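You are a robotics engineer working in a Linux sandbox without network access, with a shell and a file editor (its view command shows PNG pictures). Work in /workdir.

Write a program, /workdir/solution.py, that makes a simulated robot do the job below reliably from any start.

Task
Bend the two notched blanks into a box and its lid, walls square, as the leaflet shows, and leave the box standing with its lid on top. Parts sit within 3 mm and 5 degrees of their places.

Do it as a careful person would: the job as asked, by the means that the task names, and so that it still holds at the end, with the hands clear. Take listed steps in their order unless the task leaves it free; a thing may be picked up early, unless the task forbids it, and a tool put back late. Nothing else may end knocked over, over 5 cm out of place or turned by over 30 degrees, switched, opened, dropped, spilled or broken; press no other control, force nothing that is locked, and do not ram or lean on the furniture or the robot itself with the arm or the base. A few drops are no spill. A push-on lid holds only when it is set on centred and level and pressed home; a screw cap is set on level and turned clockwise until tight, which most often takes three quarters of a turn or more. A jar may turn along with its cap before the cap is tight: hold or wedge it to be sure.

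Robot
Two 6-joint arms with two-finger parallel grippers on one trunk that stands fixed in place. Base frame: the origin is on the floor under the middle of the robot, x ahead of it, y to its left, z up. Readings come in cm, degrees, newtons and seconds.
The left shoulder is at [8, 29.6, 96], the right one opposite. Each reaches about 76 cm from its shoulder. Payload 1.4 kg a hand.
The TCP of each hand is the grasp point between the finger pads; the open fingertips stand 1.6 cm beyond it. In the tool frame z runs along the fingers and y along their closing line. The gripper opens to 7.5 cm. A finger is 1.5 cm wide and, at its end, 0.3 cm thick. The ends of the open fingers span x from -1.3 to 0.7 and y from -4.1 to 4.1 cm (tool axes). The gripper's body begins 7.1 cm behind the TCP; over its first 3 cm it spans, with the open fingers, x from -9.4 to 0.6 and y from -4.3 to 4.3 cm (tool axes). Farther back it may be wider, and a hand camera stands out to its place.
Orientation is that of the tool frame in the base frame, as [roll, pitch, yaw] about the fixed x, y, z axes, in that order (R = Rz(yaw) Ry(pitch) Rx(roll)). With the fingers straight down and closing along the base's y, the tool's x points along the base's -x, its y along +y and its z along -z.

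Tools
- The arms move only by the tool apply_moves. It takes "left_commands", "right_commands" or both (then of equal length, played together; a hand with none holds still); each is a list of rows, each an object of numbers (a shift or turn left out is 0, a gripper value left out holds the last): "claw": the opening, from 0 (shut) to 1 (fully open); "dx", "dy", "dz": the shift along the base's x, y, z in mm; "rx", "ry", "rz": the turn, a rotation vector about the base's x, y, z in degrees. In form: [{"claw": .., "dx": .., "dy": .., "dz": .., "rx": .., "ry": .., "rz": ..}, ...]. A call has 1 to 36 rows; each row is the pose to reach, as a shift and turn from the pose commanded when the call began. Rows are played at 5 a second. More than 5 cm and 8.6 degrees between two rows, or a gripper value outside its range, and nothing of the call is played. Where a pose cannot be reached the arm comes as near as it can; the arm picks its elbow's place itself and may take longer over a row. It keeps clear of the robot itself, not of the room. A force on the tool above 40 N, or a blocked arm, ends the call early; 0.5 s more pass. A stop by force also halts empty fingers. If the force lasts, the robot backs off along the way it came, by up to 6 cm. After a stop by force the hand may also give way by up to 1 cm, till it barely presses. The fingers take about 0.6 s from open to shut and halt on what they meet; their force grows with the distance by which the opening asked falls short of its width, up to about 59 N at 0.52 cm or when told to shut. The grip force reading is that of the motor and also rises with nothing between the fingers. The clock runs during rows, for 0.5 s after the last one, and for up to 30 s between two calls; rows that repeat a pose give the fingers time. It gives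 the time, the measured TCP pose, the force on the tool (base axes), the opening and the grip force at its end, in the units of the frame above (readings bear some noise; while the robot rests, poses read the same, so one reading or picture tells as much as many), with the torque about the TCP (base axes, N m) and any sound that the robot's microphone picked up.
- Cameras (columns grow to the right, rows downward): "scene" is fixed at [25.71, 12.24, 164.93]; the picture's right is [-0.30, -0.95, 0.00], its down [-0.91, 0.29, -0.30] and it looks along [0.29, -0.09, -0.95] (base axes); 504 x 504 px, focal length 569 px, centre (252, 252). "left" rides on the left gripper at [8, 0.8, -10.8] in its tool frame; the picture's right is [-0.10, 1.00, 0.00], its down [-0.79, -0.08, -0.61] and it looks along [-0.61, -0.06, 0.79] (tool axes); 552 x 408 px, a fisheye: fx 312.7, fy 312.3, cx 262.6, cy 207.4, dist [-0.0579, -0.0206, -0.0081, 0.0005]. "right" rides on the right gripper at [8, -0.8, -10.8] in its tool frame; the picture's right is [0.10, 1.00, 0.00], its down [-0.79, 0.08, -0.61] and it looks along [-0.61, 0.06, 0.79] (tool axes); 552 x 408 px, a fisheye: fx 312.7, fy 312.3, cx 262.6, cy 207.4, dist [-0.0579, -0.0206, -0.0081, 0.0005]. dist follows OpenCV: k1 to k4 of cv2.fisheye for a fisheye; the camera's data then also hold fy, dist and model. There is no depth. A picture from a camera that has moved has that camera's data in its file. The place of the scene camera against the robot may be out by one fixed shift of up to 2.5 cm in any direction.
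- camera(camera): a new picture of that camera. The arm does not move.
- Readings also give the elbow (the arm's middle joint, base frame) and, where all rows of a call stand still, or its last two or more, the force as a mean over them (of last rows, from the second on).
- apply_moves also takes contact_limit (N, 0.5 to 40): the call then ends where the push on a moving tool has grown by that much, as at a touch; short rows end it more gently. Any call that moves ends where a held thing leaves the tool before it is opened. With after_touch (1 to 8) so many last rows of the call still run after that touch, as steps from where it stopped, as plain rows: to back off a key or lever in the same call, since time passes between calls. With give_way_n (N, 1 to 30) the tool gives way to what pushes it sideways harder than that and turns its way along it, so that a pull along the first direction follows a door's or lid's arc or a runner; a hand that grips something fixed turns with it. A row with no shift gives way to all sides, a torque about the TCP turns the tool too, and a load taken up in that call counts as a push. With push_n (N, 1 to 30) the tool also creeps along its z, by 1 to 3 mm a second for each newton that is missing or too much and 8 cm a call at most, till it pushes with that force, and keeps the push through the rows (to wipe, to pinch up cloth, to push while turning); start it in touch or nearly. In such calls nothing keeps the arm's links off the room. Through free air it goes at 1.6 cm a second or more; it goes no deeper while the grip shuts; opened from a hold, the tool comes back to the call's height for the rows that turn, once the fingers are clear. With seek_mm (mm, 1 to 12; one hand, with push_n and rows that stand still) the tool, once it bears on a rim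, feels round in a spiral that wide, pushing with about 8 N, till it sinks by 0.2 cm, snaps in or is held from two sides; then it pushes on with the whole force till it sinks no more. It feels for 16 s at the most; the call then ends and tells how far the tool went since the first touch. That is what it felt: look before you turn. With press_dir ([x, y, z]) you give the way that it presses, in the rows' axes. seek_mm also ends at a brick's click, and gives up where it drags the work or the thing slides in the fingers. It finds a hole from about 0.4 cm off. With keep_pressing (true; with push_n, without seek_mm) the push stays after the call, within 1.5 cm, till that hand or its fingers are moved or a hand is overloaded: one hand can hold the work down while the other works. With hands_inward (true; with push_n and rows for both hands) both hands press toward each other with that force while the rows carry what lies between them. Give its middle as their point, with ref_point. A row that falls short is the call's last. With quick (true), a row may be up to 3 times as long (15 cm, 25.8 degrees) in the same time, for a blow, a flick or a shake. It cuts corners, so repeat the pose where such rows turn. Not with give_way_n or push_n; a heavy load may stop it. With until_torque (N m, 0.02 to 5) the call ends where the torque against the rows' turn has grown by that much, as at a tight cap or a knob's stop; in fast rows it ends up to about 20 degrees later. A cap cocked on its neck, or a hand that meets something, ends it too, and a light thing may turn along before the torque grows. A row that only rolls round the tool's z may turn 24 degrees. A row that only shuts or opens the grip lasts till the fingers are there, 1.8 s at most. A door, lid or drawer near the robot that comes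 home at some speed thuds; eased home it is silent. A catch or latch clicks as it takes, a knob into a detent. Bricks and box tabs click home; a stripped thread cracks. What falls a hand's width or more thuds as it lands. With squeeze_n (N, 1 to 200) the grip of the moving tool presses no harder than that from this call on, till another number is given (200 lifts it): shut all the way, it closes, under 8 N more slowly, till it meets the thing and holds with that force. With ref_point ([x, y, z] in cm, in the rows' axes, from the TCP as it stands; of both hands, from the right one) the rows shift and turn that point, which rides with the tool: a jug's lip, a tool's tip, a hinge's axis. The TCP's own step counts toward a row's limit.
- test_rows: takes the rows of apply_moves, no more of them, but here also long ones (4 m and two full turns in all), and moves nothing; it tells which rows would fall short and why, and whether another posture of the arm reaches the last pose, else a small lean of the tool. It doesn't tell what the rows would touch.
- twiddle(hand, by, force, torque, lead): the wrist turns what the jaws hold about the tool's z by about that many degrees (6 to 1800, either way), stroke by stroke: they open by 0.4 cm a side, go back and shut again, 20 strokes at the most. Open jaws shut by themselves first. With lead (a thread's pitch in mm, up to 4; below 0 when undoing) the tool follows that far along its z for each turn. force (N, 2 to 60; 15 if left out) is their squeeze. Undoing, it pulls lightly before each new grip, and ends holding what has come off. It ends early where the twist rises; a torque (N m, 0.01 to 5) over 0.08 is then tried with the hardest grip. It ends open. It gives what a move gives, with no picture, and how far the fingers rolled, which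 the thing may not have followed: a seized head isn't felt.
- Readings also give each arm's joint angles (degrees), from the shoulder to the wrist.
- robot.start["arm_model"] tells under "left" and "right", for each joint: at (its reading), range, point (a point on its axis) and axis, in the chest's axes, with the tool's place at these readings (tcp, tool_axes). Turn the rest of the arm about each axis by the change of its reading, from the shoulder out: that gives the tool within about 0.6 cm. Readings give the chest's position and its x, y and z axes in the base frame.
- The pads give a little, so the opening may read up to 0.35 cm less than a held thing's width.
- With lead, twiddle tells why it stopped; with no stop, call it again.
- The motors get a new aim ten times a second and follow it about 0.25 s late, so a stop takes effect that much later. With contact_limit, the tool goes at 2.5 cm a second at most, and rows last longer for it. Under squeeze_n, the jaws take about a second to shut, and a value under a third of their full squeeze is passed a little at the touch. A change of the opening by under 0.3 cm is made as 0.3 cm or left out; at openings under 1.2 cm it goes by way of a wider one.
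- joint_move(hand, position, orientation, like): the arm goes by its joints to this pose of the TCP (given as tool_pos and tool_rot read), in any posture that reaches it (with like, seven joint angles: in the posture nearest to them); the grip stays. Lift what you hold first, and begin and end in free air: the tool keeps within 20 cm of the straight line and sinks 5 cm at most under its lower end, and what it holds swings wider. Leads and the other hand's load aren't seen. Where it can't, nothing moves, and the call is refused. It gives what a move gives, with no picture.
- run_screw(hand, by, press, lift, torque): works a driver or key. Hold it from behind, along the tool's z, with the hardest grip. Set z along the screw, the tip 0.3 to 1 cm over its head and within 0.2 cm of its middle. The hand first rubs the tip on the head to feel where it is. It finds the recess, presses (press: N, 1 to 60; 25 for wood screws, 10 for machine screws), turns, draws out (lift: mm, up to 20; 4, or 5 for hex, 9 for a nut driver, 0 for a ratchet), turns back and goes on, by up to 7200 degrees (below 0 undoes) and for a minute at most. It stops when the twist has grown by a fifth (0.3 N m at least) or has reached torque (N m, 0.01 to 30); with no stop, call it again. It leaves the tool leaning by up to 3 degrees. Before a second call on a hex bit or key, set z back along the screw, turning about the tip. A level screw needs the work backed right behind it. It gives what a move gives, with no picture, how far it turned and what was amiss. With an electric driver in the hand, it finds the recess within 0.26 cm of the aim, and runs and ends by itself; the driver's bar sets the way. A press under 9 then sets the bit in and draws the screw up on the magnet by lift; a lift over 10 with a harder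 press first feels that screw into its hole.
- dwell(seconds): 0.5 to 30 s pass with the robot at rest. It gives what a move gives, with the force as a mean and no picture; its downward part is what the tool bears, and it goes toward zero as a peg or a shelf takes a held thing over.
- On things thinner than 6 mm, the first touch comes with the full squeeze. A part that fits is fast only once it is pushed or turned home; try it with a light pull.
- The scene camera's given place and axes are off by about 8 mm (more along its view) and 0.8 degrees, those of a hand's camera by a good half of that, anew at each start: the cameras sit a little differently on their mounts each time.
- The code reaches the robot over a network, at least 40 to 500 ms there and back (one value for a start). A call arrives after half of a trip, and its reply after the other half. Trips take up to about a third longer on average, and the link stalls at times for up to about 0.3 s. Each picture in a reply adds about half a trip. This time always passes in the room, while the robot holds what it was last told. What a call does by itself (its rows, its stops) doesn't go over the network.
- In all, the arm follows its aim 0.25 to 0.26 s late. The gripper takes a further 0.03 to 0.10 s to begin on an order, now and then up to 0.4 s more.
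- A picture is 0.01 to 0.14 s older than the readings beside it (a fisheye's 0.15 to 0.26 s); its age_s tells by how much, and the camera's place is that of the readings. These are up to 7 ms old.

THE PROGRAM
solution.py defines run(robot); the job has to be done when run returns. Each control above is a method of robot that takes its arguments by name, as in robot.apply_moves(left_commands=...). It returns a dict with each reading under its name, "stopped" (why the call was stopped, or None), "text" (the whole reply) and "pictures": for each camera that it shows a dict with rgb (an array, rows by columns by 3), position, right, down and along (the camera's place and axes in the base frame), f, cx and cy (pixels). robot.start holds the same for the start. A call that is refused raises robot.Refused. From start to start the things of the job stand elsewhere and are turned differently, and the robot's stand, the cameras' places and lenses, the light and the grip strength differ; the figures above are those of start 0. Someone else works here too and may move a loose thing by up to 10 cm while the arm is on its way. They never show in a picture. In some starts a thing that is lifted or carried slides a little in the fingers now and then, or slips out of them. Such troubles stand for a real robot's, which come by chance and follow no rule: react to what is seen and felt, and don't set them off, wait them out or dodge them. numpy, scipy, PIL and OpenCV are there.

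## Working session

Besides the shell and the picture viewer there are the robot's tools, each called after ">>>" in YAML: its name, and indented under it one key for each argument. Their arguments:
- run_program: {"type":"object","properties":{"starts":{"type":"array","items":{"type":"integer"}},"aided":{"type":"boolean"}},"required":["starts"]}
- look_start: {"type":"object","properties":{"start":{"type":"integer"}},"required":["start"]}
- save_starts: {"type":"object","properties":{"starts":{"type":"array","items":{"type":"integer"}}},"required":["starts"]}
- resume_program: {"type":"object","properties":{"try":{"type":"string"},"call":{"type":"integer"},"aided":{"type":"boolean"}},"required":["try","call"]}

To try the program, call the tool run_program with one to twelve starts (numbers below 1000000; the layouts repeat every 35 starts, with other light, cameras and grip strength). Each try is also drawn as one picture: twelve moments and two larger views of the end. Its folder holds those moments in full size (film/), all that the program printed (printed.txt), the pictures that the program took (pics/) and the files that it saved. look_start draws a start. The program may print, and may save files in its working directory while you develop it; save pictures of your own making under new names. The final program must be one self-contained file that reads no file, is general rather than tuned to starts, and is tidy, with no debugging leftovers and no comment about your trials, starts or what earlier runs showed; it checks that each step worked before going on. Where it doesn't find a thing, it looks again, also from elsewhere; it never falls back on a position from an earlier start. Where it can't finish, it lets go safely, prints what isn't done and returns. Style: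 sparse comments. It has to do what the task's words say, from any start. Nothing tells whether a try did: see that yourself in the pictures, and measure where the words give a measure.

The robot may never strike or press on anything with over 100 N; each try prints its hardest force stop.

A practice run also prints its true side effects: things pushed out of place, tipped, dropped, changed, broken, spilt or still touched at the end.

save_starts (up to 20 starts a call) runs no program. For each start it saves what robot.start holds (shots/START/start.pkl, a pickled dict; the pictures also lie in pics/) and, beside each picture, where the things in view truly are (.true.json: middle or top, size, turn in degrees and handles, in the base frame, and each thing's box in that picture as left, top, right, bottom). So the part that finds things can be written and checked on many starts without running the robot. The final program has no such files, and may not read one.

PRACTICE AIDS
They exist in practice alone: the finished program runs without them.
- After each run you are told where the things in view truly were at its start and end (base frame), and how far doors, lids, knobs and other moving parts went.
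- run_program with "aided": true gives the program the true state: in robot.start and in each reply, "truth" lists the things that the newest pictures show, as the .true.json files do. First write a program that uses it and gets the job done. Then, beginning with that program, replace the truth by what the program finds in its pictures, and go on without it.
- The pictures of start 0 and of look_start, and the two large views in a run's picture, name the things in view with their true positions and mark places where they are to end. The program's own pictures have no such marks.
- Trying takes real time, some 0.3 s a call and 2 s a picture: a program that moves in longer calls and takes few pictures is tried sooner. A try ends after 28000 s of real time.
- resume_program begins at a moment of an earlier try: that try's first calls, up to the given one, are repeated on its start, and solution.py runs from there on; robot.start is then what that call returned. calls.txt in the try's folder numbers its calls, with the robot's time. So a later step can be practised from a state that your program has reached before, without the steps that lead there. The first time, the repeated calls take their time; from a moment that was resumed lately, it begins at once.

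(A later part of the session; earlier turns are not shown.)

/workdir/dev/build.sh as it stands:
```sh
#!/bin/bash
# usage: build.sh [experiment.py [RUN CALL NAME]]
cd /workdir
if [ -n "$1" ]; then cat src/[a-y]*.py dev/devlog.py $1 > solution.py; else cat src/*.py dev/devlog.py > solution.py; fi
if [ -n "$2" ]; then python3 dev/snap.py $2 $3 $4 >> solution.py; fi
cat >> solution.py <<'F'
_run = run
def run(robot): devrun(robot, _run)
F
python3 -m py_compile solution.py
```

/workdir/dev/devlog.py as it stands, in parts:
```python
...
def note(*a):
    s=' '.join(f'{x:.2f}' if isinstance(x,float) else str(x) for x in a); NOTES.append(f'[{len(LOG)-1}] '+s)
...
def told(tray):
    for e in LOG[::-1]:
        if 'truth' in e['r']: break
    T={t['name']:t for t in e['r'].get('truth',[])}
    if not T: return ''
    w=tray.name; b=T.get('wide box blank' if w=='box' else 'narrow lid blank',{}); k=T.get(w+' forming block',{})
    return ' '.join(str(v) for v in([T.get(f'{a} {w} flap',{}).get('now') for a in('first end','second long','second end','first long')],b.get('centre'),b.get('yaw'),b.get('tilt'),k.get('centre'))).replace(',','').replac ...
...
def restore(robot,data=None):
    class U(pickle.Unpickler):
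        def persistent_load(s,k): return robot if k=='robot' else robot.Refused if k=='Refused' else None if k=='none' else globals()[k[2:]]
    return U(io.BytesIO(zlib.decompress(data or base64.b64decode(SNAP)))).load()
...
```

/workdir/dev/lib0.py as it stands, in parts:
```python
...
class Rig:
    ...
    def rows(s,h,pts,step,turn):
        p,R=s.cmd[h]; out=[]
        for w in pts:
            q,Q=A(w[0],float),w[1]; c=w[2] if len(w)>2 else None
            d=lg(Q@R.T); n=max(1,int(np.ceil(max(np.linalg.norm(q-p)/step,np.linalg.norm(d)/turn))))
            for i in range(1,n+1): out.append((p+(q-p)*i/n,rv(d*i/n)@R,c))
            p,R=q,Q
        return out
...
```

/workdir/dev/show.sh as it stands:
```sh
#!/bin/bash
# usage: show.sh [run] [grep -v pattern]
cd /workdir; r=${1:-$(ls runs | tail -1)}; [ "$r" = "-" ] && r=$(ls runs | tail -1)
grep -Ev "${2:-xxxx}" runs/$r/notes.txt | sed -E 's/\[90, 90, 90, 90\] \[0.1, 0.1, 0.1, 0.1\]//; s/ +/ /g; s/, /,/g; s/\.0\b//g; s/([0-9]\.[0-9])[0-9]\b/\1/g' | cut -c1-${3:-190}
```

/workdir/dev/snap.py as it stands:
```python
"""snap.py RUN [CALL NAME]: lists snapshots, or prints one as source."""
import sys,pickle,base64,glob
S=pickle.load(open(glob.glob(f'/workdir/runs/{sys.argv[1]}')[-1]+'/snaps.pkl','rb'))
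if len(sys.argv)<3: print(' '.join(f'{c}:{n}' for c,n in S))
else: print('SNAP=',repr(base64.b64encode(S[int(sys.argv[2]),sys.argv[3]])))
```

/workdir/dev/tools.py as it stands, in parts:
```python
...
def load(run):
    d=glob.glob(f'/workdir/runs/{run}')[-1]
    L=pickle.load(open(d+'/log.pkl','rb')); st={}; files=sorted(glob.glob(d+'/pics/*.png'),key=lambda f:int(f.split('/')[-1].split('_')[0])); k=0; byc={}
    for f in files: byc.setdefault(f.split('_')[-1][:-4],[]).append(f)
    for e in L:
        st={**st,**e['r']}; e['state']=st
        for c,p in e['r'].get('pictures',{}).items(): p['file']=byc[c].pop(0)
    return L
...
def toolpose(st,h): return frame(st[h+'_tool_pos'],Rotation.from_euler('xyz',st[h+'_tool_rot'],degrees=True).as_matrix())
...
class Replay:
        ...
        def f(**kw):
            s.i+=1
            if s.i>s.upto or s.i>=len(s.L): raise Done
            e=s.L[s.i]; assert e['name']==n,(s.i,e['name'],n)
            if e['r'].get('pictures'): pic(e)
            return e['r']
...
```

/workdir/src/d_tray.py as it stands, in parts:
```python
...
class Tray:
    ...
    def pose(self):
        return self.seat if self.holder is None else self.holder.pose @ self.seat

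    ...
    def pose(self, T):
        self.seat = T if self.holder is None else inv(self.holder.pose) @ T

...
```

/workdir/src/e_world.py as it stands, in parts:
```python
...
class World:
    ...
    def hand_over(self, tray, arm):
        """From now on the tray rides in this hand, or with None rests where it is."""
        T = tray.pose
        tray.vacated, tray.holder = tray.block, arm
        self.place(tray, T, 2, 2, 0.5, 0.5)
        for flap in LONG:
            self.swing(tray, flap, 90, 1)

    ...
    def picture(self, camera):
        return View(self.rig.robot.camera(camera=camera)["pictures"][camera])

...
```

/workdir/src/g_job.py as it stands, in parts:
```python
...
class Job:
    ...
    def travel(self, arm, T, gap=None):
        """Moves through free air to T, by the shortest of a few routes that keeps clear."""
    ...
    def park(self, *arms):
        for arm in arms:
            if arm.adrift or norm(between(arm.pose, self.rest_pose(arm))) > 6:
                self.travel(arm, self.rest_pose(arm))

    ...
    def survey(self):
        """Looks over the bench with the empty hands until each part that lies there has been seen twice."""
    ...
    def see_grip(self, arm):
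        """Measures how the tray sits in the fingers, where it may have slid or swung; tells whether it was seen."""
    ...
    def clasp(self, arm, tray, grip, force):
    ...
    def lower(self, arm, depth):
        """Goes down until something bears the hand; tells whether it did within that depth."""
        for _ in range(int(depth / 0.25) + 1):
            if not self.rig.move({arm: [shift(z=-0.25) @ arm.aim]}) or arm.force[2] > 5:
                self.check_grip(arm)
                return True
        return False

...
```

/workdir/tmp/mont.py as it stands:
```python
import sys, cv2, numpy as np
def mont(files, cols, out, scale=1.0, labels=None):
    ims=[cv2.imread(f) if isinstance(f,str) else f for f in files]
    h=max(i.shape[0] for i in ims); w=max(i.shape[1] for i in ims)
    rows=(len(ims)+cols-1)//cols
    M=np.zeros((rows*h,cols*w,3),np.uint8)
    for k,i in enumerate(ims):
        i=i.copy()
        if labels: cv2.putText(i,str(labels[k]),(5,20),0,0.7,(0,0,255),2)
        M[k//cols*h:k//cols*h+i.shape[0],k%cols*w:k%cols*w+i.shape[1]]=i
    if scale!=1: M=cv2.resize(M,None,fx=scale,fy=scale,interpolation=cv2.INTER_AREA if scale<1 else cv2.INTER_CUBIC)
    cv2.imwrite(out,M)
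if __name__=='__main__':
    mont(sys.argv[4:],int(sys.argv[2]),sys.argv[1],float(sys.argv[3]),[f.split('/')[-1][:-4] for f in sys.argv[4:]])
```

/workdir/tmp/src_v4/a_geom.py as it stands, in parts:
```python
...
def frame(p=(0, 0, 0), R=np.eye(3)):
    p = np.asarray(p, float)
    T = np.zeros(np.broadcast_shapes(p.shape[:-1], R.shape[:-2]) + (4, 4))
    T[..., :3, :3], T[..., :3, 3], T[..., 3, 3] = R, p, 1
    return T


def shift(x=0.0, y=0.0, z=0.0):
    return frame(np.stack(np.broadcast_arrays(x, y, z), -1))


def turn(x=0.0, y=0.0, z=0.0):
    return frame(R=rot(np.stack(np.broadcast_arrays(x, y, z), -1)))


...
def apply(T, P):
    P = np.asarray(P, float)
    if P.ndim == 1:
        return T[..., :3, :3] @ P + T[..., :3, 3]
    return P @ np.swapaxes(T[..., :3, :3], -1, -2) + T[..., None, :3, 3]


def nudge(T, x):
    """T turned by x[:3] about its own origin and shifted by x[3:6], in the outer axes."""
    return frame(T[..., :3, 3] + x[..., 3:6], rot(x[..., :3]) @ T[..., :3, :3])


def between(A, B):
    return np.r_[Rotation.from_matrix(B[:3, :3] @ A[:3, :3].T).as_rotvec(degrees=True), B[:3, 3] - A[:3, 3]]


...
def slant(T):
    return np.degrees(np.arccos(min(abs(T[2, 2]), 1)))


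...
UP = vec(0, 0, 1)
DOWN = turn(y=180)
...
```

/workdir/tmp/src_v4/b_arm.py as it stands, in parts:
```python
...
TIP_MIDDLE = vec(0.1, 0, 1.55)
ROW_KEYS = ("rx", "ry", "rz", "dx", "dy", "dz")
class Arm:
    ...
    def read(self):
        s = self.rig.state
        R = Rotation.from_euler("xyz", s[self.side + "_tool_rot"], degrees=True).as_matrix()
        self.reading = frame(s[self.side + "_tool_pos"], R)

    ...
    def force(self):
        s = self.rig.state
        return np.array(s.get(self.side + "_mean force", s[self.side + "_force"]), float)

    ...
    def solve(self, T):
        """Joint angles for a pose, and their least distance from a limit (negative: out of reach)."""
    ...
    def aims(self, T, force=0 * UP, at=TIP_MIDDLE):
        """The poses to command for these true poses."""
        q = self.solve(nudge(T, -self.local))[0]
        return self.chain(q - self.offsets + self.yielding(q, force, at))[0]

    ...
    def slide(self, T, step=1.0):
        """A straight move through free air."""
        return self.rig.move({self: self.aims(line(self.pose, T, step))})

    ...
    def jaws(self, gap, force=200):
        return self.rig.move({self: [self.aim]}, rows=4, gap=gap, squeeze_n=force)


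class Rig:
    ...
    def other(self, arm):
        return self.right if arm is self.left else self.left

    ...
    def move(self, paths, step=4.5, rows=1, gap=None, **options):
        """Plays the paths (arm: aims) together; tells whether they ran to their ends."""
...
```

```bash
cd /workdir; dev/show.sh - "cheapest"
```

```text
[3] see r box 100 150 chi 8 [0.1,0.1,0.4,-0.4,0.1,0.2] [90,90,90,91]
[5] see r box 98 147 chi 2 [-0,0,0.2,-0.1,0.1,0] [90,90,90,91]
[12] grasp 541 13.7 [-0.2 -0.8 0.5] 
[12] ease 0.0 [ 0.0 -0.9 0.5] 
[13] ease 0.0 [ 0.5 5.5 -1.6] 
[14] ease 0.1 [ 1.4 -4.3 -3.6] 
[15] ease 0.1 [ 1.0 5.7 -3.0] 
[16] ease 0.2 [ 1.8 -5.5 -5.9] 
[17] ease 0.3 [ 1.2 6.4 -4.0] 
[18] ease 0.3 [ 1.1 -5.0 -4.8] 
[19] ease 0.4 [ 0.7 6.3 -3.6] 
[20] ease 0.4 [ 0.7 -5.9 -4.9] 
[21] ease 0.4 [-0.1 6.0 -3.1] 
[22] ease 0.6 [ 1.4 -0.9 -6.0] 
[23] ease 0.6 [ 0.5 5.0 -4.5] 
[24] ease 0.7 [ 1.0 -5.5 -6.2] 
[25] ease 0.8 [ 0.8 5.9 -4.3] 
[26] ease 0.8 [ 0.8 -7.1 -6.3] 
[27] ease 0.9 [ 0.3 6.4 -4.0] 
[28] ease 0.9 [ 0.4 -6.3 -5.1] 
[29] ease 1.0 [ 0.2 6.0 -3.8] 
[30] ease 1.0 [ 0.8 -6.8 -6.5 ] 
[31] ease 1.0 [ 0.3 5.8 -3.6] 
[33] see r box 100 65 chi 0 [-0.2,-0.2,-0,0.2,0,-0.1] [90,90,90,90]
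[33] picked -3.2 [-1.9 -6.7 -5.4] 
[33] ease 0.0 [ 1.0 -6.8 -5.6] 
[34] ease 0.1 [ 0.2 5.8 -3.3] 
[35] ease 0.1 [ 0.9 -6.0 -5.5] 
[36] ease 0.2 [ 1.1 5.8 -3.5] 
[37] ease 0.2 [ 0.3 -7.2 -5.0] 
[38] ease 0.3 [ 0.2 5.9 -2.8] 
[39] ease 0.5 [ 1.3 -6.4 -7.5] 
[40] ease 0.5 [ 1.6 6.1 -4.8] 
[41] ease 0.6 [ 0.9 -6.9 -5.9] 
[42] ease 0.7 [ 1.0 5.5 -3.9] 
[43] ease 0.7 [ 0.6 -7.2 -6.0] 
[44] ease 0.8 [ 0.4 5.9 -3.5 ] 
[45] ease 0.9 [ 0.9 -6.1 -5.8] 
[46] ease 0.9 [ 0.4 5.2 -3.5] 
[47] ease 1.0 [ 0.8 -6.8 -6.1] 
[48] ease 1.1 [ 0.1 5.4 -3.4 ] 
[49] ease 1.2 [ 1.0 -7.2 -5.9] 
[50] ease 1.3 [ 0.4 6.1 -3.3 ] 
[51] ease 1.5 [ 1.5 -6.4 -6.6] 
[52] ease 1.6 [ 0.8 6.0 -3.9] 
[53] ease 1.6 [ 0.3 -6.7 -5.6] 
[54] ease 1.7 [ 0.2 5.4 -3.1] 
[55] ease 2.2 [ 1.2 -5.8 -4.7] 
[57] see r box 100 78 chi 5 [1.3,3.7,0.1,0.1,-0,-0.3] [90,90,90,90]
[57] picked -1.7 [ 2.4 4.9 -3.0] 
[57] ease 0.0 [ 0.8 5.6 -2.7] 
[58] ease 0.5 [ 1.5 -4.8 -3.4] 
[59] ease 0.8 [ 2.0 5.6 -4.0] 
[60] ease 1.2 [ 1.5 -6.1 -3.6] 
[61] ease 1.2 [ 0.5 4.8 -1.8] 
[62] ease 1.6 [ 2.4 -6.4 -3.9] 
[63] ease 1.6 [ 1.5 5.6 -1.8] 
[64] ease 2.0 [ 2.7 -6.4 -4.2] 
[65] ease 2.1 [ 2.4 5.2 -2.4] 
[66] ease 2.6 [ 3.3 -6.3 -4.7] 
[67] ease 2.6 [ 2.1 5.3 -1.8] 
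[68] ease 3.0 [ 3.3 -6.8 -5.3] 
[69] ease 3.1 [ 2.6 4.4 -2.0] 
[70] ease 3.5 [ 3.7 -4.5 -4.9] 
[71] see r box 98 85 chi 4 [4,8.5,-0.7,0.3,-0.1,-0.6] [90,90,90,90]
[71] picked -1.3 [ 1.1 -5.6 -5.1 ] 
[71] ease 0.0 [ 5.2 -4.5 -3.1] 
[72] ease 0.1 [ 2.7 5.1 -0.9] 
[73] ease 0.5 [ 5.9 -6.4 -3.6] 
[74] ease 0.5 [ 2.7 5.3 -0.7] 
[75] ease 0.9 [ 6.0 -6.8 -4.1] 
[76] ease 0.9 [ 2.5 5.5 -1.2] 
[77] ease 1.4 [ 5.4 -6.8 -3.9] 
[78] ease 1.4 [ 2.9 5.7 -0.8] 
[79] ease 2.4 [ 1.0 -5.1 -1.6] 
[80] ease 2.5 [ 0.6 5.1 -0.2] 
[81] ease 3.2 [ 0.1 -4.6 -0.9] 
[82] see r box 95 97 chi 15 [1.8,8.3,0.4,0.1,0,-0.2] [90,90,90,90]
[82] picked 1.1 [-2.0 -4.1 -0.9] 
[84] end 
```

```bash
cd /workdir; cat dev/tools.py | head -70
```

```text
import sys, glob, pickle, os
sys.path[:0]=['/workdir/tmp','/workdir/dev']
from mont import mont
for f in sorted(glob.glob('/workdir/src/*.py')): exec(compile(open(f).read(),f,'exec'))
np.set_printoptions(precision=2, suppress=True, linewidth=170)
def note(*a): print(*a)
def keep(**k): pass
def load(run):
    d=glob.glob(f'/workdir/runs/{run}')[-1]
    L=pickle.load(open(d+'/log.pkl','rb')); st={}; files=sorted(glob.glob(d+'/pics/*.png'),key=lambda f:int(f.split('/')[-1].split('_')[0])); k=0; byc={}
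    for f in files: byc.setdefault(f.split('_')[-1][:-4],[]).append(f)
    for e in L:
        st={**st,**e['r']}; e['state']=st
        for c,p in e['r'].get('pictures',{}).items(): p['file']=byc[c].pop(0)
    return L
def pic(e,c=None):
    p=e['r']['pictures']; p=p[c] if c else list(p.values())[0]
    if 'rgb' not in p: p['rgb']=cv2.imread(p['file'])[...,::-1].copy()
    return p
def toolpose(st,h): return frame(st[h+'_tool_pos'],Rotation.from_euler('xyz',st[h+'_tool_rot'],degrees=True).as_matrix())
def bgr(p,g=.75): return (255*(p['rgb'][...,::-1]/255.)**g).astype('u1').copy()
def draw(im,view,tray,T,angles,others=(),col=(0,0,255),k=1):
    for u in visible_edges(view,tray,T,angles,others)[2]: cv2.circle(im,tuple(np.round((u+.5)*k-.5).astype(int)),0 if k<2 else 1,col,-1)
BOX=lambda:Tray('box',14,5.4,3.6,4.4); LID=lambda:Tray('lid',14.4,5.8,2.2,3.0)
LAY=[((47.7,13.7,18),(46.8,-4.9,2)),((45.3,11.1,1),(51.1,-10,30)),((36.3,7.1,14),(37.3,-13,-11)),((44.8,20.7,-18),(45.1,-.2,-38)),((49.8,15.5,7),(48.3,2.9,2)),((48,10.5,-5),(52.3,-5.2,10)),((41.8,8,-15),(47.5,-4.6,-12)),((51.9,5.7,-17),(47.5,-13.7,2)),((47.1,12,-14),(47.8,-7.7,-14)),((48,22,26),(51.9,-1.2,12)),((53.5,1.7,23),(45.7,-14.2,0)),((41.5,-.4,-16),(42.9,-14.8,26)),((43.8,10.4,11),(45,-3,-10)),((43.6,16.8,3),(44.7,3.5,-37)),((47.8,14.6,-32),(45.9,-8.8,33)),((41.4,18.3,-36),(40.8,2.2,-3)),((44.5,.6,18),(44.5,-16,24)),((36.4,9.2,-21),(32.1,-11.8,-38)),((41.4,14.6,-21),(47.5,-.8,-19)),((43.5,17,-20),(42.6,-4.5,26)),
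 ((51,24,-35),(53,0,30)),((52,23,35),(52,-17,35))]
def fake(lay,gap=2.5):
    class R: Refused=KeyError; start=pickle.load(open('/workdir/shots/14/start.pkl','rb'))
    job=Job(R); w=job.world
    for t,p in zip(w.trays,lay): t.pose=shift(p[0],p[1],76+t.block_height)@turn(z=p[2]); pass
    w.baulk=shift(max(t.pose[0,3]+11 for t in w.trays)+gap,0,76)
    for a in job.rig.arms: a.mount=a.given_mount=inv(a.reading)@View(R.start['pictures'][a.side]).pose
    return job
BAULK=[(63.0,2.5),(62.2,2.0),(51.5,1.5),(62.0,0.0),(66.4,-0.5),(69.4,0.0),(57.9,2.5),(68.4,-2.0),(65.8,-1.5),(62.2,0.0),(69.2,-1.0),(59.6,-0.5),(57.0,3.5),(62.5,0.5),(64,2.0),(58.2,-2.0),(63.2,3.0),(50,0.0),(58.7,-2.5),(56.6,-0.5),(66,0),(64,0)]
def layout(k):
    job=fake(LAY[k]); job.world.baulk=shift(BAULK[k][0],0,76)@turn(z=BAULK[k][1]); return job
def sheet(run,idx,cols=3,k=1,crop=None,scale=1,out='/workdir/tmp/m.png'):
    L=load(run) if isinstance(run,str) else run; ims=[]
    for i in idx:
        p=pic(L[i]); v=View(p); im=cv2.resize(bgr(p),None,fx=k,fy=k,interpolation=cv2.INTER_CUBIC)
        for K in L[i].get('keep',[]):
            v.pose=K['cam']; h=cv2.imdecode(K['hidden'],0); v.clear_to=h if h.max()>1 else 255-255*h; t=BOX() if K['name']=='box' else LID()
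            draw(im,v,t,nudge(K['T'],K['x']),K['angles']+K['x'][6:],K['others'],k=k)
        if crop: im=im[crop[0]*k:crop[1]*k,crop[2]*k:crop[3]*k]
        ims.append(im)
    mont(ims,cols,out,scale,[str(i) for i in idx])
class Done(BaseException): pass
class Replay:
    """Feeds a logged run's replies back; raises Done after call `upto`."""
    class Refused(Exception): pass
    def __init__(s,run,upto=10**9):
        s.L=load(run) if isinstance(run,str) else run; s.i=0; s.upto=upto; s.start=s.L[0]['r']
    def __getattr__(s,n):
        def f(**kw):
            s.i+=1
            if s.i>s.upto or s.i>=len(s.L): raise Done
            e=s.L[s.i]; assert e['name']==n,(s.i,e['name'],n)
            if e['r'].get('pictures'): pic(e)
            return e['r']
        return f
def replay(run,upto):
    """Runs that run's own solution.py up to a call; gives its globals and the frames' locals."""
    G={}; exec(compile(open(glob.glob(f'/workdir/runs/{run}')[-1]+'/solution.py').read(),'sol','exec'),G)
    try: G['_run'](G['Proxy'](Replay(run,upto)))
    except BaseException as e:
        tb=e.__traceback__; F={}
        while tb: F[tb.tb_frame.f_code.co_name]=tb.tb_frame.f_locals; tb=tb.tb_next
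        if not isinstance(e,Done): print('ended by',repr(e))
        return G,F
```

```bash
cd /workdir; cat > tmp/fr.py <<'E'
exec(open('/workdir/dev/tools.py').read())
for run in sys.argv[1:]:
    L=pickle.load(open(f'/workdir/runs/{run}/log.pkl','rb'))
    class R: Refused=KeyError; start=L[0]['r']
    rig=Rig(R)
    for arm in rig.arms:
        aim=arm.aim; rows=[]
        for i,e in enumerate(L[1:],1):
            c=e['kw'].get(arm.side+'_commands')
            if not c: continue
            P=[aim]+[nudge(aim,np.array([r[k] for k in ROW_KEYS])/(1,1,1,10,10,10)) for r in c]; aim=P[-1]
            q=arm.solve(np.array(P))[0]; rd=toolpose(e['r'],arm.side)
            d=np.diff(q,axis=0); mv=np.zeros(6)
            for j in range(6):
                tot=0
                for x in d[::-1,j]:
                    if tot and x*tot<0: break
                    tot+=x
                mv[j]=tot
            if rd[2,3]>86: rows.append(np.r_[mv,q[-1]-arm.solve(rd)[0]])
        A=np.array(rows); print(run,arm.side,len(A))
        for j in range(6):
            p,n=A[A[:,j]>2,6+j],A[A[:,j]<-2,6+j]
            print('  j',j,'+ %.2f(%.2f) n%d  - %.2f(%.2f) n%d'%(np.median(p),p.std(),len(p),np.median(n),n.std(),len(n)))
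E
python3 tmp/fr.py 037_start9 037_start6
```

```text
037_start9 left 27
  j 0 + 0.02(0.16) n11  - 0.02(0.22) n9
  j 1 + 0.19(0.25) n10  - -0.17(0.23) n13
  j 2 + 0.12(0.27) n10  - -0.21(0.21) n9
  j 3 + 0.19(0.25) n9  - -0.08(0.22) n13
  j 4 + 0.40(0.16) n7  - -0.12(0.14) n8
  j 5 + 0.43(0.27) n7  - -0.23(0.19) n12
037_start9 right 27
  j 0 + -0.03(0.16) n10  - -0.08(0.30) n9
  j 1 + 0.42(0.30) n9  - -0.08(0.19) n10
  j 2 + -0.05(0.29) n10  - 0.04(0.37) n7
  j 3 + 0.30(0.23) n10  - -0.15(0.28) n11
  j 4 + 0.21(0.10) n8  - -0.21(0.19) n9
  j 5 + 0.00(0.22) n10  - -0.35(0.23) n11
037_start6 left 34
  j 0 + 0.11(0.10) n15  - -0.02(0.12) n13
  j 1 + 0.18(0.16) n17  - -0.07(0.11) n12
  j 2 + 0.04(0.24) n13  - -0.18(0.27) n18
  j 3 + 0.20(0.35) n12  - -0.15(0.34) n19
  j 4 + 0.44(0.13) n9  - 0.03(0.18) n11
  j 5 + -0.09(0.30) n11  - -0.45(0.26) n19
037_start6 right 53
  j 0 + 0.12(0.23) n15  - 0.51(0.40) n10
  j 1 + 1.04(1.22) n13  - 0.36(0.60) n13
  j 2 + 2.16(2.18) n13  - 0.68(1.56) n20
  j 3 + -2.05(1.96) n16  - -4.04(2.13) n13
  j 4 + 0.24(0.18) n10  - -0.18(0.15) n15
  j 5 + 0.69(0.49) n8  - 0.24(0.44) n18
```

```bash
cd /workdir; cat > dev/x2.py <<'E'
DEPTH,FORCE=1.2,30
def run(robot):
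    job,(tray,arm,grip)=restore(robot)
    note('grip',arm.side,apply(grip,TIP_MIDDLE),grip[:3,2])
    grip=shift(z=tray.grip_depth-DEPTH)@grip
    job.park(job.rig.other(arm))
    job.clasp(arm,tray,grip,FORCE); job.world.hand_over(tray,arm)
    P=arm.pose; R=tray.pose[:3,:3]
    for h in (1.5,2.5,3.3,4.1,6):
        arm.slide(shift(z=h)@P,0.4)
        note('up',h,between(P,arm.pose),arm.force@R,arm.gap,told(tray))
    job.see_grip(arm); note('slant',slant(tray.pose),told(tray))
E
dev/build.sh dev/x2.py 037_start6 359 pick
```

```text
(no output)
```

>>> resume_program:
  try: "037_start6"
  call: 359
  aided: true

```text
start 6: the program ran to its end; ended at 578 s after 16 calls; force stops 0; side effects: tin body long a is still touched; tin body long b is still touched; picture: runs/039_start6/film.png
truly, at the start (base frame, cm): 
truly, at the end (base frame, cm):
```

```bash
cd /workdir; dev/show.sh - "cheapest"; dev/build.sh dev/x2.py 037_start9 342 pick
```

```text
[0] grip right [-1. 0. -2.5] [ 0.5 0. -0.8]
[3] see r box 94 142 chi 5 [0.1,0.2,0.4,-0.3,0,0.1] [90,90,90,91]
[10] grasp 541 25.4 [-0.5 -1.7 0.1] 
[11] up 1.5 [ 0.5 1.4 0.0 -0.1 0.1 0.2] [ 2.3 1.1 -7. ] 5.4 
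[12] up 2.5 [ 1.2 2.0 0.1 -0.1 0.1 1.0] [ 4.3 5.5 -7.5] 5.4 
[13] up 3.3 [ 0.9 2.2 0.1 -0.1 0.1 2.0] [ 3.4 -0.6 -6.8] 5.4 
[14] up 4.1 [ 0.8 2.3 0.1 -0.1 0.1 2.8] [ 3.7 -1.1 -6.9] 5.4 
[15] up 6 [0.8 1.7 0.1 0.0 0.0 4.7] [ 6.1 1.8 -7.3] 5.4 
[16] see r box 100 80 chi 4 [1.9,4.7,0,0.2,0.1,-0.4] [90,90,90,90]
[16] slant 7.4 
```

>>> resume_program:
  try: "037_start9"
  call: 342
  aided: true

```text
start 9: the program ran to its end; ended at 564 s after 14 calls; force stops 0; side effects: tin body is still touched; tin body long a is still touched; tin body long b is still touched; picture: runs/040_start9/film.png
truly, at the start (base frame, cm): 
truly, at the end (base frame, cm): wide box blank middle [48.1, 21.6, 86.2], turned 32.0 degrees; narrow lid blank middle [52.5, 0.6, 79.2], turned 18.0 degrees; first long box flap middle [49.5, 19.3, 84.4], turned to 91.2 degrees (shut 0.0, open 90.0); second long box flap middle [46.7, 23.9, 84.4], turned to 90.2 degrees (shut 0.0, open 90.0); second end box flap middle [42.2, 17.9, 84.4], turned to 90.5 degrees (shut 0.0, open 90.0); box forming block middle [48.2, 21.6, 78.2], turned 32.0 degrees; second long lid flap middle [51.6, 3.4, 78.1], turned to 90.3 degrees (shut 0.0, open 90.0); lid forming block middle [52.4, 0.6, 77.5], turned 18.0 degrees; first end lid flap middle [59.3, 2.8, 78.1], turned to 92.5 degrees (shut 0.0, open 90.0); square steel offcut middle [41.6, -44.7, 76.2], turned 174.0 degrees; second end lid flap middle [45.6, -1.6, 78.1], turned to 89.7 degrees (shut 0.0, open 90.0); square steel offcut middle [41.3, -47.2, 76.1], turned 104.0 degrees; tin box leaflet middle [72.9, 17.8, 99.0], turned -90.0 degrees; first long lid flap middle [53.4, -2.2, 78.1], turned to 88.6 degrees (shut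 0.0, open 90.0); square steel offcut middle [44.7, -46.1, 76.2], turned 148.0 degrees; square steel offcut middle [41.5, -50.4, 76.3], turned 118.0 degrees
truly, parts that move: second long lid flap turns from 0 (shut) to 90 (open) degrees: 0.1 at the start, 0.1 to 90.3 on the way, 90.3 at the end; first long lid flap turns from 0 (shut) to 90 (open) degrees: 0 at the start, 0 to 88.6 on the way, 88.6 at the end; first end lid flap turns from 0 (shut) to 90 (open) degrees: 0 at the start, 0 to 92.9 on the way, 92.5 at the end; second end lid flap turns from 0 (shut) to 90 (open) degrees: 0 at the start, 0 to 89.8 on the way, 89.7 at the end; first long box flap turns from 0 (shut) to 90 (open) degrees: 91.4 at the start, 91.2 to 91.4 on the way, 91.2 at the end; second end box flap turns from 0 (shut) to 90 (open) degrees: 90.5 at the start, 90.5 to 90.5 on the way, 90.5 at the end; second long box flap turns from 0 (shut) to 90 (open) degrees: 90.3 at the start, 90.2 to 90.3 on the way, 90.2 at the end; first end box flap turns from 0 (shut) to 90 (open) degrees: 90.8 at the start, 90.6 to 90.8 on the way, 90.6 at the end
```

```bash
cd /workdir; dev/show.sh - "cheapest"; dev/build.sh dev/x2.py 037_start3 392 pick
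```

```text
[0] grip left [ 1. 0. -2.5] [ 0.5 0. -0.8]
[3] see l box 95 172 chi 0 [-0.1,0.1,0.1,-0,-0,0] [90,89,89,90]
[8] grasp 539 28.7 [ 0.5 -0.2 0.6] [90.8 90.3 90.5 91.3] [48.2 21.6 80.5] 32 180 [48.2 21.6 78.2]
[9] up 1.5 [-0.3 -0.3 0.1 0.0 0.0 0.9] [ 2.5 -1.6 -6.0] 5.3 [90.7 90.2 90.5 91.3] [48.2 21.6 81.4] 32 180 [48.2 21.6 78.2]
[10] up 2.5 [-0.4 -0.1 0.1 0.0 0.0 1.9] [ 1.4 -0.8 -5.8] 5.3 [90.7 90.2 90.5 91.3] [48.2 21.6 82.4] 32 180 [48.2 21.6 78.2]
[11] up 3.3 [-0.4 -0.2 -0.0 0. -0.1 2.8] [ 1.7 -0.4 -4.7] 5.3 [90.7 90.2 90.5 91.2] [48.2 21.6 83.3] 32 180 [48.2 21.6 78.2]
[12] up 4.1 [-0.1 -0.2 -0.1 -0.0 -0.1 3.8] [ 1.0 -0.7 -2.9] 5.3 [90.6 90.2 90.5 91.2] [48.1 21.6 84.3] 32 180 [48.2 21.6 78.2]
[13] up 6 [-0.1 -0.0 0.0 -0.0 0.0 5.8 ] [-0.0 0.0 -1.9] 5.3 [90.6 90.2 90.5 91.2] [48.1 21.6 86.2] 32 180 [48.2 21.6 78.2]
[14] see l box 91 152 chi 1 [0.2,-0.4,0,-0,0.1,0] [90,90,89,90]
[14] slant 0.3 [90.6 90.2 90.5 91.2] [48.1 21.6 86.2] 32 180 [48.2 21.6 78.2]
```

>>> resume_program:
  try: "037_start3"
  call: 392
  aided: true

```text
start 3: the program ran to its end; ended at 655 s after 14 calls; force stops 0; side effects: tin body is still touched; tin body long a is still touched; tin body long b is still touched; picture: runs/041_start3/film.png
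truly, at the start (base frame, cm): 
truly, at the end (base frame, cm): wide box blank middle [46.7, 21.9, 86.3], turned -23.0 degrees; narrow lid blank middle [46.7, 0.1, 79.1], turned -44.0 degrees; first long box flap middle [45.7, 19.4, 84.5], turned to 91.1 degrees (shut 0.0, open 90.0); second long box flap middle [47.8, 24.3, 84.4], turned to 90.4 degrees (shut 0.0, open 90.0); second end box flap middle [40.3, 24.7, 84.4], turned to 90.8 degrees (shut 0.0, open 90.0); box forming block middle [46.8, 21.8, 78.2], turned -24.0 degrees; second end lid flap middle [41.5, 5.1, 78.0], turned to 92.0 degrees (shut 0.0, open 90.0); second long lid flap middle [48.8, 2.3, 78.0], turned to 89.6 degrees (shut 0.0, open 90.0); lid forming block middle [46.7, 0.1, 77.5], turned -44.0 degrees; square steel offcut middle [41.6, -44.7, 76.2], turned 174.0 degrees; square steel offcut middle [41.3, -47.2, 76.1], turned 104.0 degrees; first long lid flap middle [44.7, -2.0, 78.0], turned to 89.3 degrees (shut 0.0, open 90.0); square steel offcut middle [44.7, -46.1, 76.2], turned 148.0 degrees; square steel offcut middle [41.5, -50.4, 76.3], turned 118.0 degrees; square steel offcut middle [47.9, -44.0, 76.3], turned 160.0 degrees; square steel offcut middle [46.5, -48.5, 76.0], turned 111.0 degrees
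truly, parts that move: first long lid flap turns from 0 (shut) to 90 (open) degrees: 0 at the start, 0 to 89.3 on the way, 89.3 at the end; second long lid flap turns from 0 (shut) to 90 (open) degrees: 0 at the start, 0 to 89.6 on the way, 89.6 at the end; second end lid flap turns from 0 (shut) to 90 (open) degrees: 0 at the start, 0 to 92.1 on the way, 92 at the end; first end lid flap turns from 0 (shut) to 90 (open) degrees: 0 at the start, 0 to 90.5 on the way, 90.4 at the end; first long box flap turns from 0 (shut) to 90 (open) degrees: 91.2 at the start, 91 to 91.2 on the way, 91.1 at the end; first end box flap turns from 0 (shut) to 90 (open) degrees: 90.4 at the start, 90.3 to 90.4 on the way, 90.3 at the end; second long box flap turns from 0 (shut) to 90 (open) degrees: 90.5 at the start, 90.4 to 90.5 on the way, 90.4 at the end; second end box flap turns from 0 (shut) to 90 (open) degrees: 90.8 at the start, 90.8 to 90.8 on the way, 90.8 at the end
```

```bash
cd /workdir; dev/show.sh - "cheapest"
```

```text
[0] grip left [ 1. 0. -2.5] [ 0.5 0. -0.8]
[2] see l box 100 161 chi 4 [0.1,-0.1,0.6,-0,0.2,-0] [90,91,91,91]
[8] grasp 542 26.6 [-0.7 -0.0 0.5] [90.4 90.4 90.8 91.1] [46.8 21.9 80.5] -24 179 [46.8 21.8 78.2]
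[9] up 1.5 [-0.0 -0.1 0.0 0.0 -0.0 1.1] [ 2.3 0.5 -6.4] 5.4 [90.3 90.4 90.8 91.1] [46.8 21.9 81.6] -24 179 [46.8 21.8 78.2]
[10] up 2.5 [ 0.0 0.0 0.0 0.0 -0.0 2.2] [ 2.0 0.4 -6.3] 5.4 [90.3 90.4 90.8 91.1] [46.8 21.9 82.6] -24 179 [46.8 21.8 78.2]
[11] up 3.3 [-0.0 -0.1 -0.1 0.0 -0.0 3.0] [ 2.0 0.6 -6.1] 5.4 [90.3 90.4 90.8 91] [46.8 21.9 83.4] -24 179 [46.8 21.8 78.2]
[12] up 4.1 [ 0.1 0.1 0.0 -0.0 0.0 3.9] [ 0.0 0.3 -2.6] 5.4 [90.3 90.4 90.8 91] [46.7 21.9 84.3] -23 179 [46.8 21.8 78.2]
[13] up 6 [ 0.1 0.3 0.0 -0.0 0.0 5.8] [-0.0 -0.2 -1.9] 5.4 [90.3 90.4 90.8 91.1] [46.7 21.9 86.3] -23 179 [46.8 21.8 78.2]
[14] see l box 100 173 chi 1 [-0.8,-1.1,-0.1,-0.1,-0,0] [90,91,91,91]
[14] slant 0.9 [90.3 90.4 90.8 91.1] [46.7 21.9 86.3] -23 179 [46.8 21.8 78.2]
```

```bash
cd /workdir; ls runs/039_start6 runs/039_start6/film runs/037_start6/pics | head -50; ls runs/037_start6/pics | wc -l
```

```text
runs/037_start6/pics:
000_left.json
000_left.png
000_right.json
000_right.png
000_scene.json
000_scene.png
002_left.json
002_left.png
003_right.json
003_right.png
005_left.json
005_left.png
006_right.json
006_right.png
010_left.json
010_left.png
011_right.json
011_right.png
015_left.json
015_left.png
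016_right.json
016_right.png
024_left.json
024_left.png
025_right.json
025_right.png
038_left.json
038_left.png
039_right.json
039_right.png
041_left.json
041_left.png
042_right.json
042_right.png
045_left.json
045_left.png
046_right.json
046_right.png
048_left.json
048_left.png
049_right.json
049_right.png
051_left.json
051_left.png
052_right.json
052_right.png
055_left.json
055_left.png
056_right.json
322
```

View /workdir/runs/039_start6/film.png

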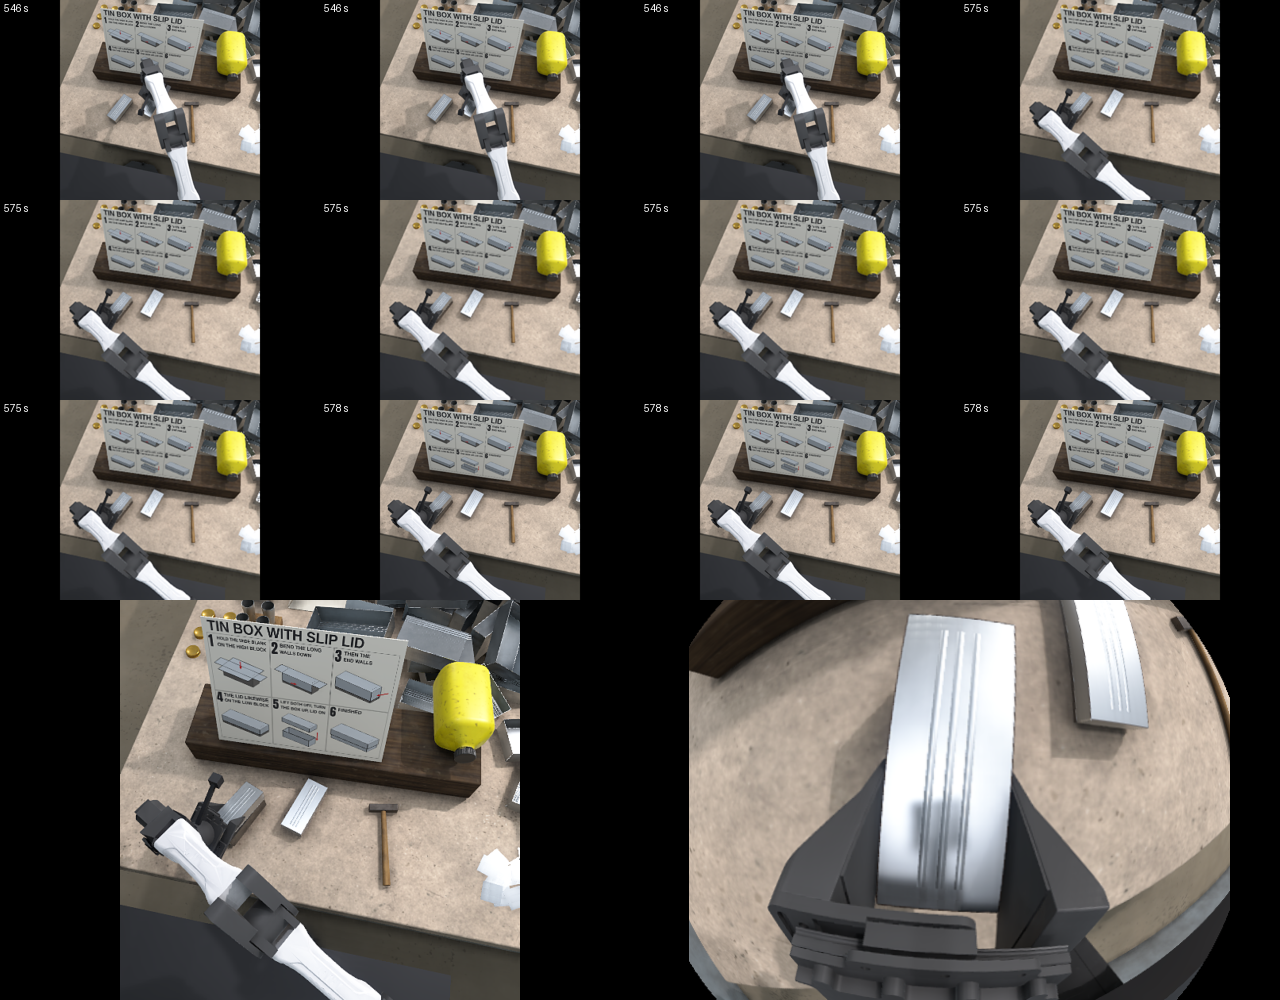

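```bash
cd /workdir; cat > dev/x2.py <<'E'
DEPTH,FORCE=1.2,30
def run(robot):
    job,(tray,arm,grip)=restore(robot)
    note('grip',arm.side,apply(grip,TIP_MIDDLE),grip[:3,2])
    grip=shift(z=tray.grip_depth-DEPTH)@grip
    job.park(job.rig.other(arm))
    job.clasp(arm,tray,grip,FORCE); job.world.hand_over(tray,arm)
    P=arm.pose; R=tray.pose[:3,:3]; pull=4
    for h in np.arange(.3,tray.wall+1.5,.6):
        job.rig.move({arm:[arm.aims(shift(z=h)@P,pull*UP,tray.seat[:3,3])]},rows=2)
        pull=np.clip(-arm.force[2],1.5,8)
        note('up',h,between(P,arm.pose),arm.force@R,arm.gap,told(tray))
    job.see_grip(arm); note('slant',slant(tray.pose),told(tray))
    job.world.picture('left'); note(told(tray))
E
dev/build.sh dev/x2.py 037_start6 359 pick
```

```text
(no output)
```

>>> resume_program:
  try: "037_start6"
  call: 359
  aided: true

```text
start 6: the program ran to its end; ended at 577 s after 19 calls; force stops 0; side effects: tin body is still touched; tin body long a is still touched; tin body long b is still touched; picture: runs/042_start6/film.png
truly, at the start (base frame, cm): 
truly, at the end (base frame, cm):
```

```bash
cd /workdir; dev/show.sh - "cheapest"
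```

```text
[0] grip right [-1. 0. -2.5] [ 0.5 0. -0.8]
[3] see r box 96 145 chi 4 [0,0.2,0.4,-0.3,0,0.1] [90,90,90,91]
[9] grasp 541 32.2 [-0.4 -1.3 -0.0] 
[10] up 0.3 [ 0.0 0.2 0.0 -0.0 0.0 0.0] [-0.0 3.8 -4.9 ] 5.4 
[11] up 0.9 [ 0.3 0.7 0.0 -0.0 0.0 0.6] [ 1.0 0.4 -7.6] 5.4 
[12] up 1.5 [-0.0 0.0 -0.0 -0.0 -0.0 1.4] [-0.2 2.0 -7.1] 5.4 
[13] up 2.1 [-0.0 0.0 -0.1 0.0 -0.0 1.9] [ 0.0 0.9 -7.2] 5.4 
[14] up 2.7 [-0.2 0.1 -0.1 0.0 -0.0 2.6] [-0.4 -1.0 -6.5] 5.4 
[15] up 3.3 [-0.0 -0.0 -0.0 0.0 -0.0 3.0] [ 0.3 0.5 -7.0] 5.4 
[16] up 3.9 [ 0.1 0.0 -0.1 0.0 0.0 3.8] [ 0.8 0.7 -6.3] 5.4 
[17] up 4.5 [-0.4 -3.6 -0.2 0.7 -0.1 5.7] [ 0.2 4.1 -0.8] 5.4 
[18] see r box 100 78 chi 2 [1.4,2.8,0.1,0.1,0.1,-0.3] [90,90,90,90]
[18] slant 0.7 
[19] 
```

```bash
cd /workdir; cat > dev/x3.py <<'E'
def run(robot):
    job,args=restore(robot); w=job.world
    job.survey()
    for tray in (job.box,job.lid):
        T=tray.vacated; arm=job.left if T[1,3]>5 else job.right
        job.park(job.rig.other(arm))
        g=T@shift(z=-1.5)@DOWN@frame(-TIP_MIDDLE)
        g=max([g,g@turn(z=180)],key=lambda g:arm.solve(g)[1])
        job.travel(arm,shift(z=5)@g,7.5); arm.slide(g); arm.jaws(0,40); f0=arm.force
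        arm.slide(shift(z=3)@g); f1=arm.force; arm.slide(shift(z=2)@g); note(tray.name,arm.gap,f0,f1,arm.force)
        job.lower(arm,3); arm.jaws(7.5); arm.slide(shift(z=6)@g)
E
dev/build.sh dev/x3.py 037_start9 431 survey
```

```text
(no output)
```

>>> resume_program:
  try: "037_start9"
  call: 431
  aided: true

```text
start 9: the program ran to its end; ended at 759 s after 27 calls; force stops 0; side effects: none; picture: runs/043_start9/film.png
truly, at the start (base frame, cm): 
truly, at the end (base frame, cm): narrow lid blank middle [37.1, 1.0, 79.7], turned 91.0 degrees; square steel offcut middle [41.6, -44.7, 76.2], turned 174.0 degrees; square steel offcut middle [41.3, -47.2, 76.1], turned 104.0 degrees; square steel offcut middle [44.7, -46.1, 76.2], turned 148.0 degrees; square steel offcut middle [41.5, -50.4, 76.3], turned 118.0 degrees; square steel offcut middle [47.9, -44.0, 76.3], turned 160.0 degrees; square steel offcut middle [46.5, -48.5, 76.0], turned 111.0 degrees; square steel offcut middle [49.7, -45.8, 76.2], turned 137.0 degrees; square steel offcut middle [40.5, -54.7, 76.1], turned 143.0 degrees; box forming block middle [49.2, 22.1, 78.2], turned 33.0 degrees; square steel offcut middle [44.8, -54.1, 76.3], turned 154.0 degrees; square steel offcut middle [47.7, -51.7, 76.3], turned 178.0 degrees; square steel offcut middle [49.6, -52.1, 76.1], turned 129.0 degrees; first end lid flap middle [36.9, 8.2, 78.6], turned to 92.5 degrees (shut 0.0, open 90.0); square steel offcut middle [40.8, -60.8, 76.0], turned 142.0 degrees; square steel offcut middle [46.3, -58.4, 76.2], turned 147.0 degrees
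truly, parts that move: first long lid flap turns from 0 (shut) to 90 (open) degrees: 88.6 at the start, 88.6 to 89.6 on the way, 89.6 at the end; second long lid flap turns from 0 (shut) to 90 (open) degrees: 90.3 at the start, 90.3 to 91 on the way, 91 at the end; second end lid flap turns from 0 (shut) to 90 (open) degrees: 89.7 at the start, 89.6 to 89.7 on the way, 89.6 at the end; first long box flap turns from 0 (shut) to 90 (open) degrees: 91.4 at the start, 91.2 to 92.3 on the way, 92.3 at the end; second end box flap turns from 0 (shut) to 90 (open) degrees: 90.5 at the start, 90.3 to 90.5 on the way, 90.3 at the end; second long box flap turns from 0 (shut) to 90 (open) degrees: 90.3 at the start, 90.1 to 90.9 on the way, 90.9 at the end; first end lid flap turns from 0 (shut) to 90 (open) degrees: 92.5 at the start, 92.5 to 92.5 on the way, 92.5 at the end; first end box flap turns from 0 (shut) to 90 (open) degrees: 90.7 at the start, 90.7 to 90.7 on the way, 90.7 at the end
^^^
  File "solution.py", line 1296, in travel
    raise Trouble(f"the {arm.side} hand cannot reach")
<run_path>.Trouble: the right hand cannot reach
```

```bash
cd /workdir; dev/show.sh - "cheapest| see"; dev/show.sh 037_start8 "  see|cheapest|mount|baulk| at |entry|over" 170 | sed -n '18,60p'
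```

```text
[14] box 5.2 [ 2.3 -0.4 2.5] [ -1.3 0.2 -24.0] [ 1.1 0.2 -23.1]
Traceback (most recent call last):
 File "solution.py",line 1913,in devrun
 try: f(Proxy(robot))
 ~^^^^^^^^^^^^^^
 File "solution.py",line 1963,in run
 job.travel(arm,shift(z=5)@g,7.5); arm.slide(g); arm.jaws(0,40); f0=arm.force
 ~~~~~~~~~~^^^^^^^^^^^^^^^^^^^^^^
 File "solution.py",line 1296,in travel
 raise Trouble(f"the {arm.side} hand cannot reach")
<run_path>.Trouble: the right hand cannot reach

[162] slew left box 0.0 69.6 0.0 0.5
[172] grasp 541 20.6 [-2.0 1.0 0. ] 
[176] slewed [ 0.5 -0.8 -5.9 0.3 0.0 0.1] [ 2.6 -1.0 3.6] 5.4 [48.1 13.3 ] 
[179] slewn [48.7 12.9 80.3] -20.2 
[179] lid [49.5 -7.0 78.8] -12.5 [-0. 0. -0. 0.]
[179] plan lid [6.2 6. 6.3] 1 [-27.3,-15.3,2.7,0.1,1.8,0] N 26/30 m 30 3 [15.2,-10,4.5,0.4,1.7,0] N 27/31 m 20
[226] bent True [0 56.5 0 38.5] [49.3 -8 79] -14 180 [49.3 -8 77.5] [-0. 58. -0. 58.] [0.1 0. ] [0.0 0.2]
[238] bear True 1.7 -0.8 [56.6 38.7] [3.1 1.3 7.2] [0 56.5 0 38.6] [49.3 -8 79.1] -14 179 [49.3 -8 77.5]
[239] bear+ [ 1.7 0.8 11.6 ] [0 56.5 0 38.6] [49.3 -8 79.1] -14 179 [49.3 -8 77.5]
[240] STOPPED stopped in row 1 (right hand): the held thing left the tool; the commanded pose is now the measured one
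[240] squeezed 0 41.7 [ 0.3 -0.7 18.8] [0 56.5 0 38.6] [49.3 -7.9 79] -14 180 [49.3 -8 77.5]
[264] bear True 1.7 -0.8 [56.7 40.4 ] [-2.7 -1. 5.4] [0 56.5 0 38.6] [49.3 -8 79] -14 180 [49.3 -8 77.5]
[265] bear+ [-1.2 -0.2 10.6] [0 56.6 0 38.6] [49.3 -8 79] -14 180 [49.3 -8 77.5]
[266] STOPPED stopped in row 4 (right hand): the held thing left the tool; the commanded pose is now the measured one
[266] squeezed 0 41.7 [-0.3 -1.1 19.0] [0 56.6 0 39.5] [49.4 -7.9 79] -14 180 [49.3 -8 77.5]
[289] bear True 1.7 -0.8 [55.1 39.9] [3.8 2.3 6.4] [0 56.6 0 39.5] [49.3 -8 79.1] -14 180 [49.3 -8 77.5]
[290] bear+ [-1.3 -0.2 10.1] [0 56.6 0 39.5] [49.3 -8 79] -14 180 [49.3 -8 77.5]
[291] STOPPED stopped in row 1 (right hand): the held thing left the tool; the commanded pose is now the measured one
[291] squeezed 0 37.9 [-0.5 -0.7 16.2] [0 56.6 0 40.8] [49.3 -7.9 79] -14 180 [49.3 -8 77.5]
[303] TROUBLE the walls of the lid are not square [90.3 91.2 90.9 90.5] [48.8 12.1 80.7] -22 179 [48.7 12 78.2] | [0 56.6 0 40.8] [49.4 -7.5 79.2] -14 177 [49.3 -8 77.5]
[313] box [48.8 12.9 80.6] -20.9 [90. 92. 90. 90.]
[313] lid [49.7 -6.6 79.1] -12.4 [-0. 61. -0. 36.]
[313] plan lid [6.2 6.1 3.4] 1 [-10.8,-17.4,1.2,0.4,1.7,0] N 26/30 m 30 3 [7.2,-6.6,-31.7,0.4,1.8,0] N 27/30 m 30
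[346] bent True [0 66.2 0 63.6] [49.2 -7.9 79] -14 180 [49.3 -8 77.5] [-0. 66. -0. 62.] [-0.8 0.0] [-0.1 0. ]
[362] bear True 1.7 -1.7 [64.9 62.8] [ 0.1 -0.0 5.3] [0 66.2 0 63.6] [49.1 -8 79] -14 180 [49.3 -8 77.5]
[363] bear+ [-2.4 -1.0 12.1] [0 66.2 0 63.6] [49.1 -8 79] -14 180 [49.3 -8 77.5]
[364] squeezed 581 53.8 [-0.9 -0.7 4.8] [0 88.5 0 93.7] [49.2 -7.9 79.1] -14 178 [49.3 -8 77.5]
[367] slew right lid -1.5 102.5 0.0 1.1
[373] grasp 588 20.7 [-0.3 -0.2 0.9 ] [0 88.6 0 93.7] [49.2 -7.9 79.1] -14 178 [49.3 -8 77.5]
[376] slewed [ 0.7 -0.4 0.2 0.1 0.2 -0.0] [0.2 0.4 0.7 ] 5.8 [49.1 -8.2] [0 88.6 0 93.7] [48.8 -9 79.2] -13 178 [49 -9 77.5]
[381] slewed [-0.0 -0.0 -3.3 -0.0 -0.1 0.1] [1.2 0.4 2.2 ] 5.8 [49.2 -8.2] [0 88.6 0 93.6] [49 -9.2 79.2] 85 178 [48.9 -9.1 77.5]
[384] slewn [49.2 -8.8 79.2] 85.8 [0 88.6 0 93.6] [49 -9.2 79.2] 85 179 [48.9 -9.1 77.5]
[384] plan lid [3.5 3.3 7.7] 0 [-18.9,-1.2,-82.7,0.3,1.7,0] N 12/12 m 16 2 [-2.6,-0.2,-94.5,0.5,1.7,0] N 12/12 m 30
[429] home [16,16] [8.3,3.2] [84.7 88.6 83.9 93.2] [49 -9.1 79] 85 180 [48.9 -9.1 77.5]
[430] home [16,16] [6.7,1.2] [90.1 88.6 88.1 93.2] [49 -9.1 79.1] 85 180 [48.9 -9.1 77.5]
[431] home [16,16] [1.2,0.9] [91.7 88.6 89.8 93.2] [49 -9.1 79.1] 85 179 [48.9 -9.1 77.5]
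[432] home [16,16] [2.8,0.1] [91.8 88.6 89.9 93.2] [49 -9.1 79.1] 85 179 [48.9 -9.1 77.5]
[433] home [16,16] [-2.6,-2.3] [91.8 88.6 90.1 93.2] [49 -9.1 79.2] 85 179 [48.9 -9.1 77.5]
[436] bent True [91.8 88.6 90.3 93.1] [49 -9.1 79.1] 85 179 [48.9 -9.1 77.5] [91. 88. 91. 90.] [-0.1 0.3] [0.1 0. ]
[446] formed lid [91.7 88. 90.5 91.1] [91.8 88.6 90.3 93.1] [49 -9.1 79.1] 85 179 [48.9 -9.1 77.5]
[446] slew right lid 0.0 -97.2 1.5 1.0
[456] grasp 588 20.3 [1.2 0.4 1.2] [91.8 88.6 90.3 93.2] [49 -9.1 79.1] 85 179 [48.9 -9.1 77.5]
[460] slewed [-0.1 0.0 4.0 0.0 0.1 0.0] [-0.7 0.2 0.8] 5.8 [49.3 -8.3] [91.6 88.7 90.2 93.2] [49.3 -8.9 79.1] -7 179 [49.3 -8.8 77.5]
```

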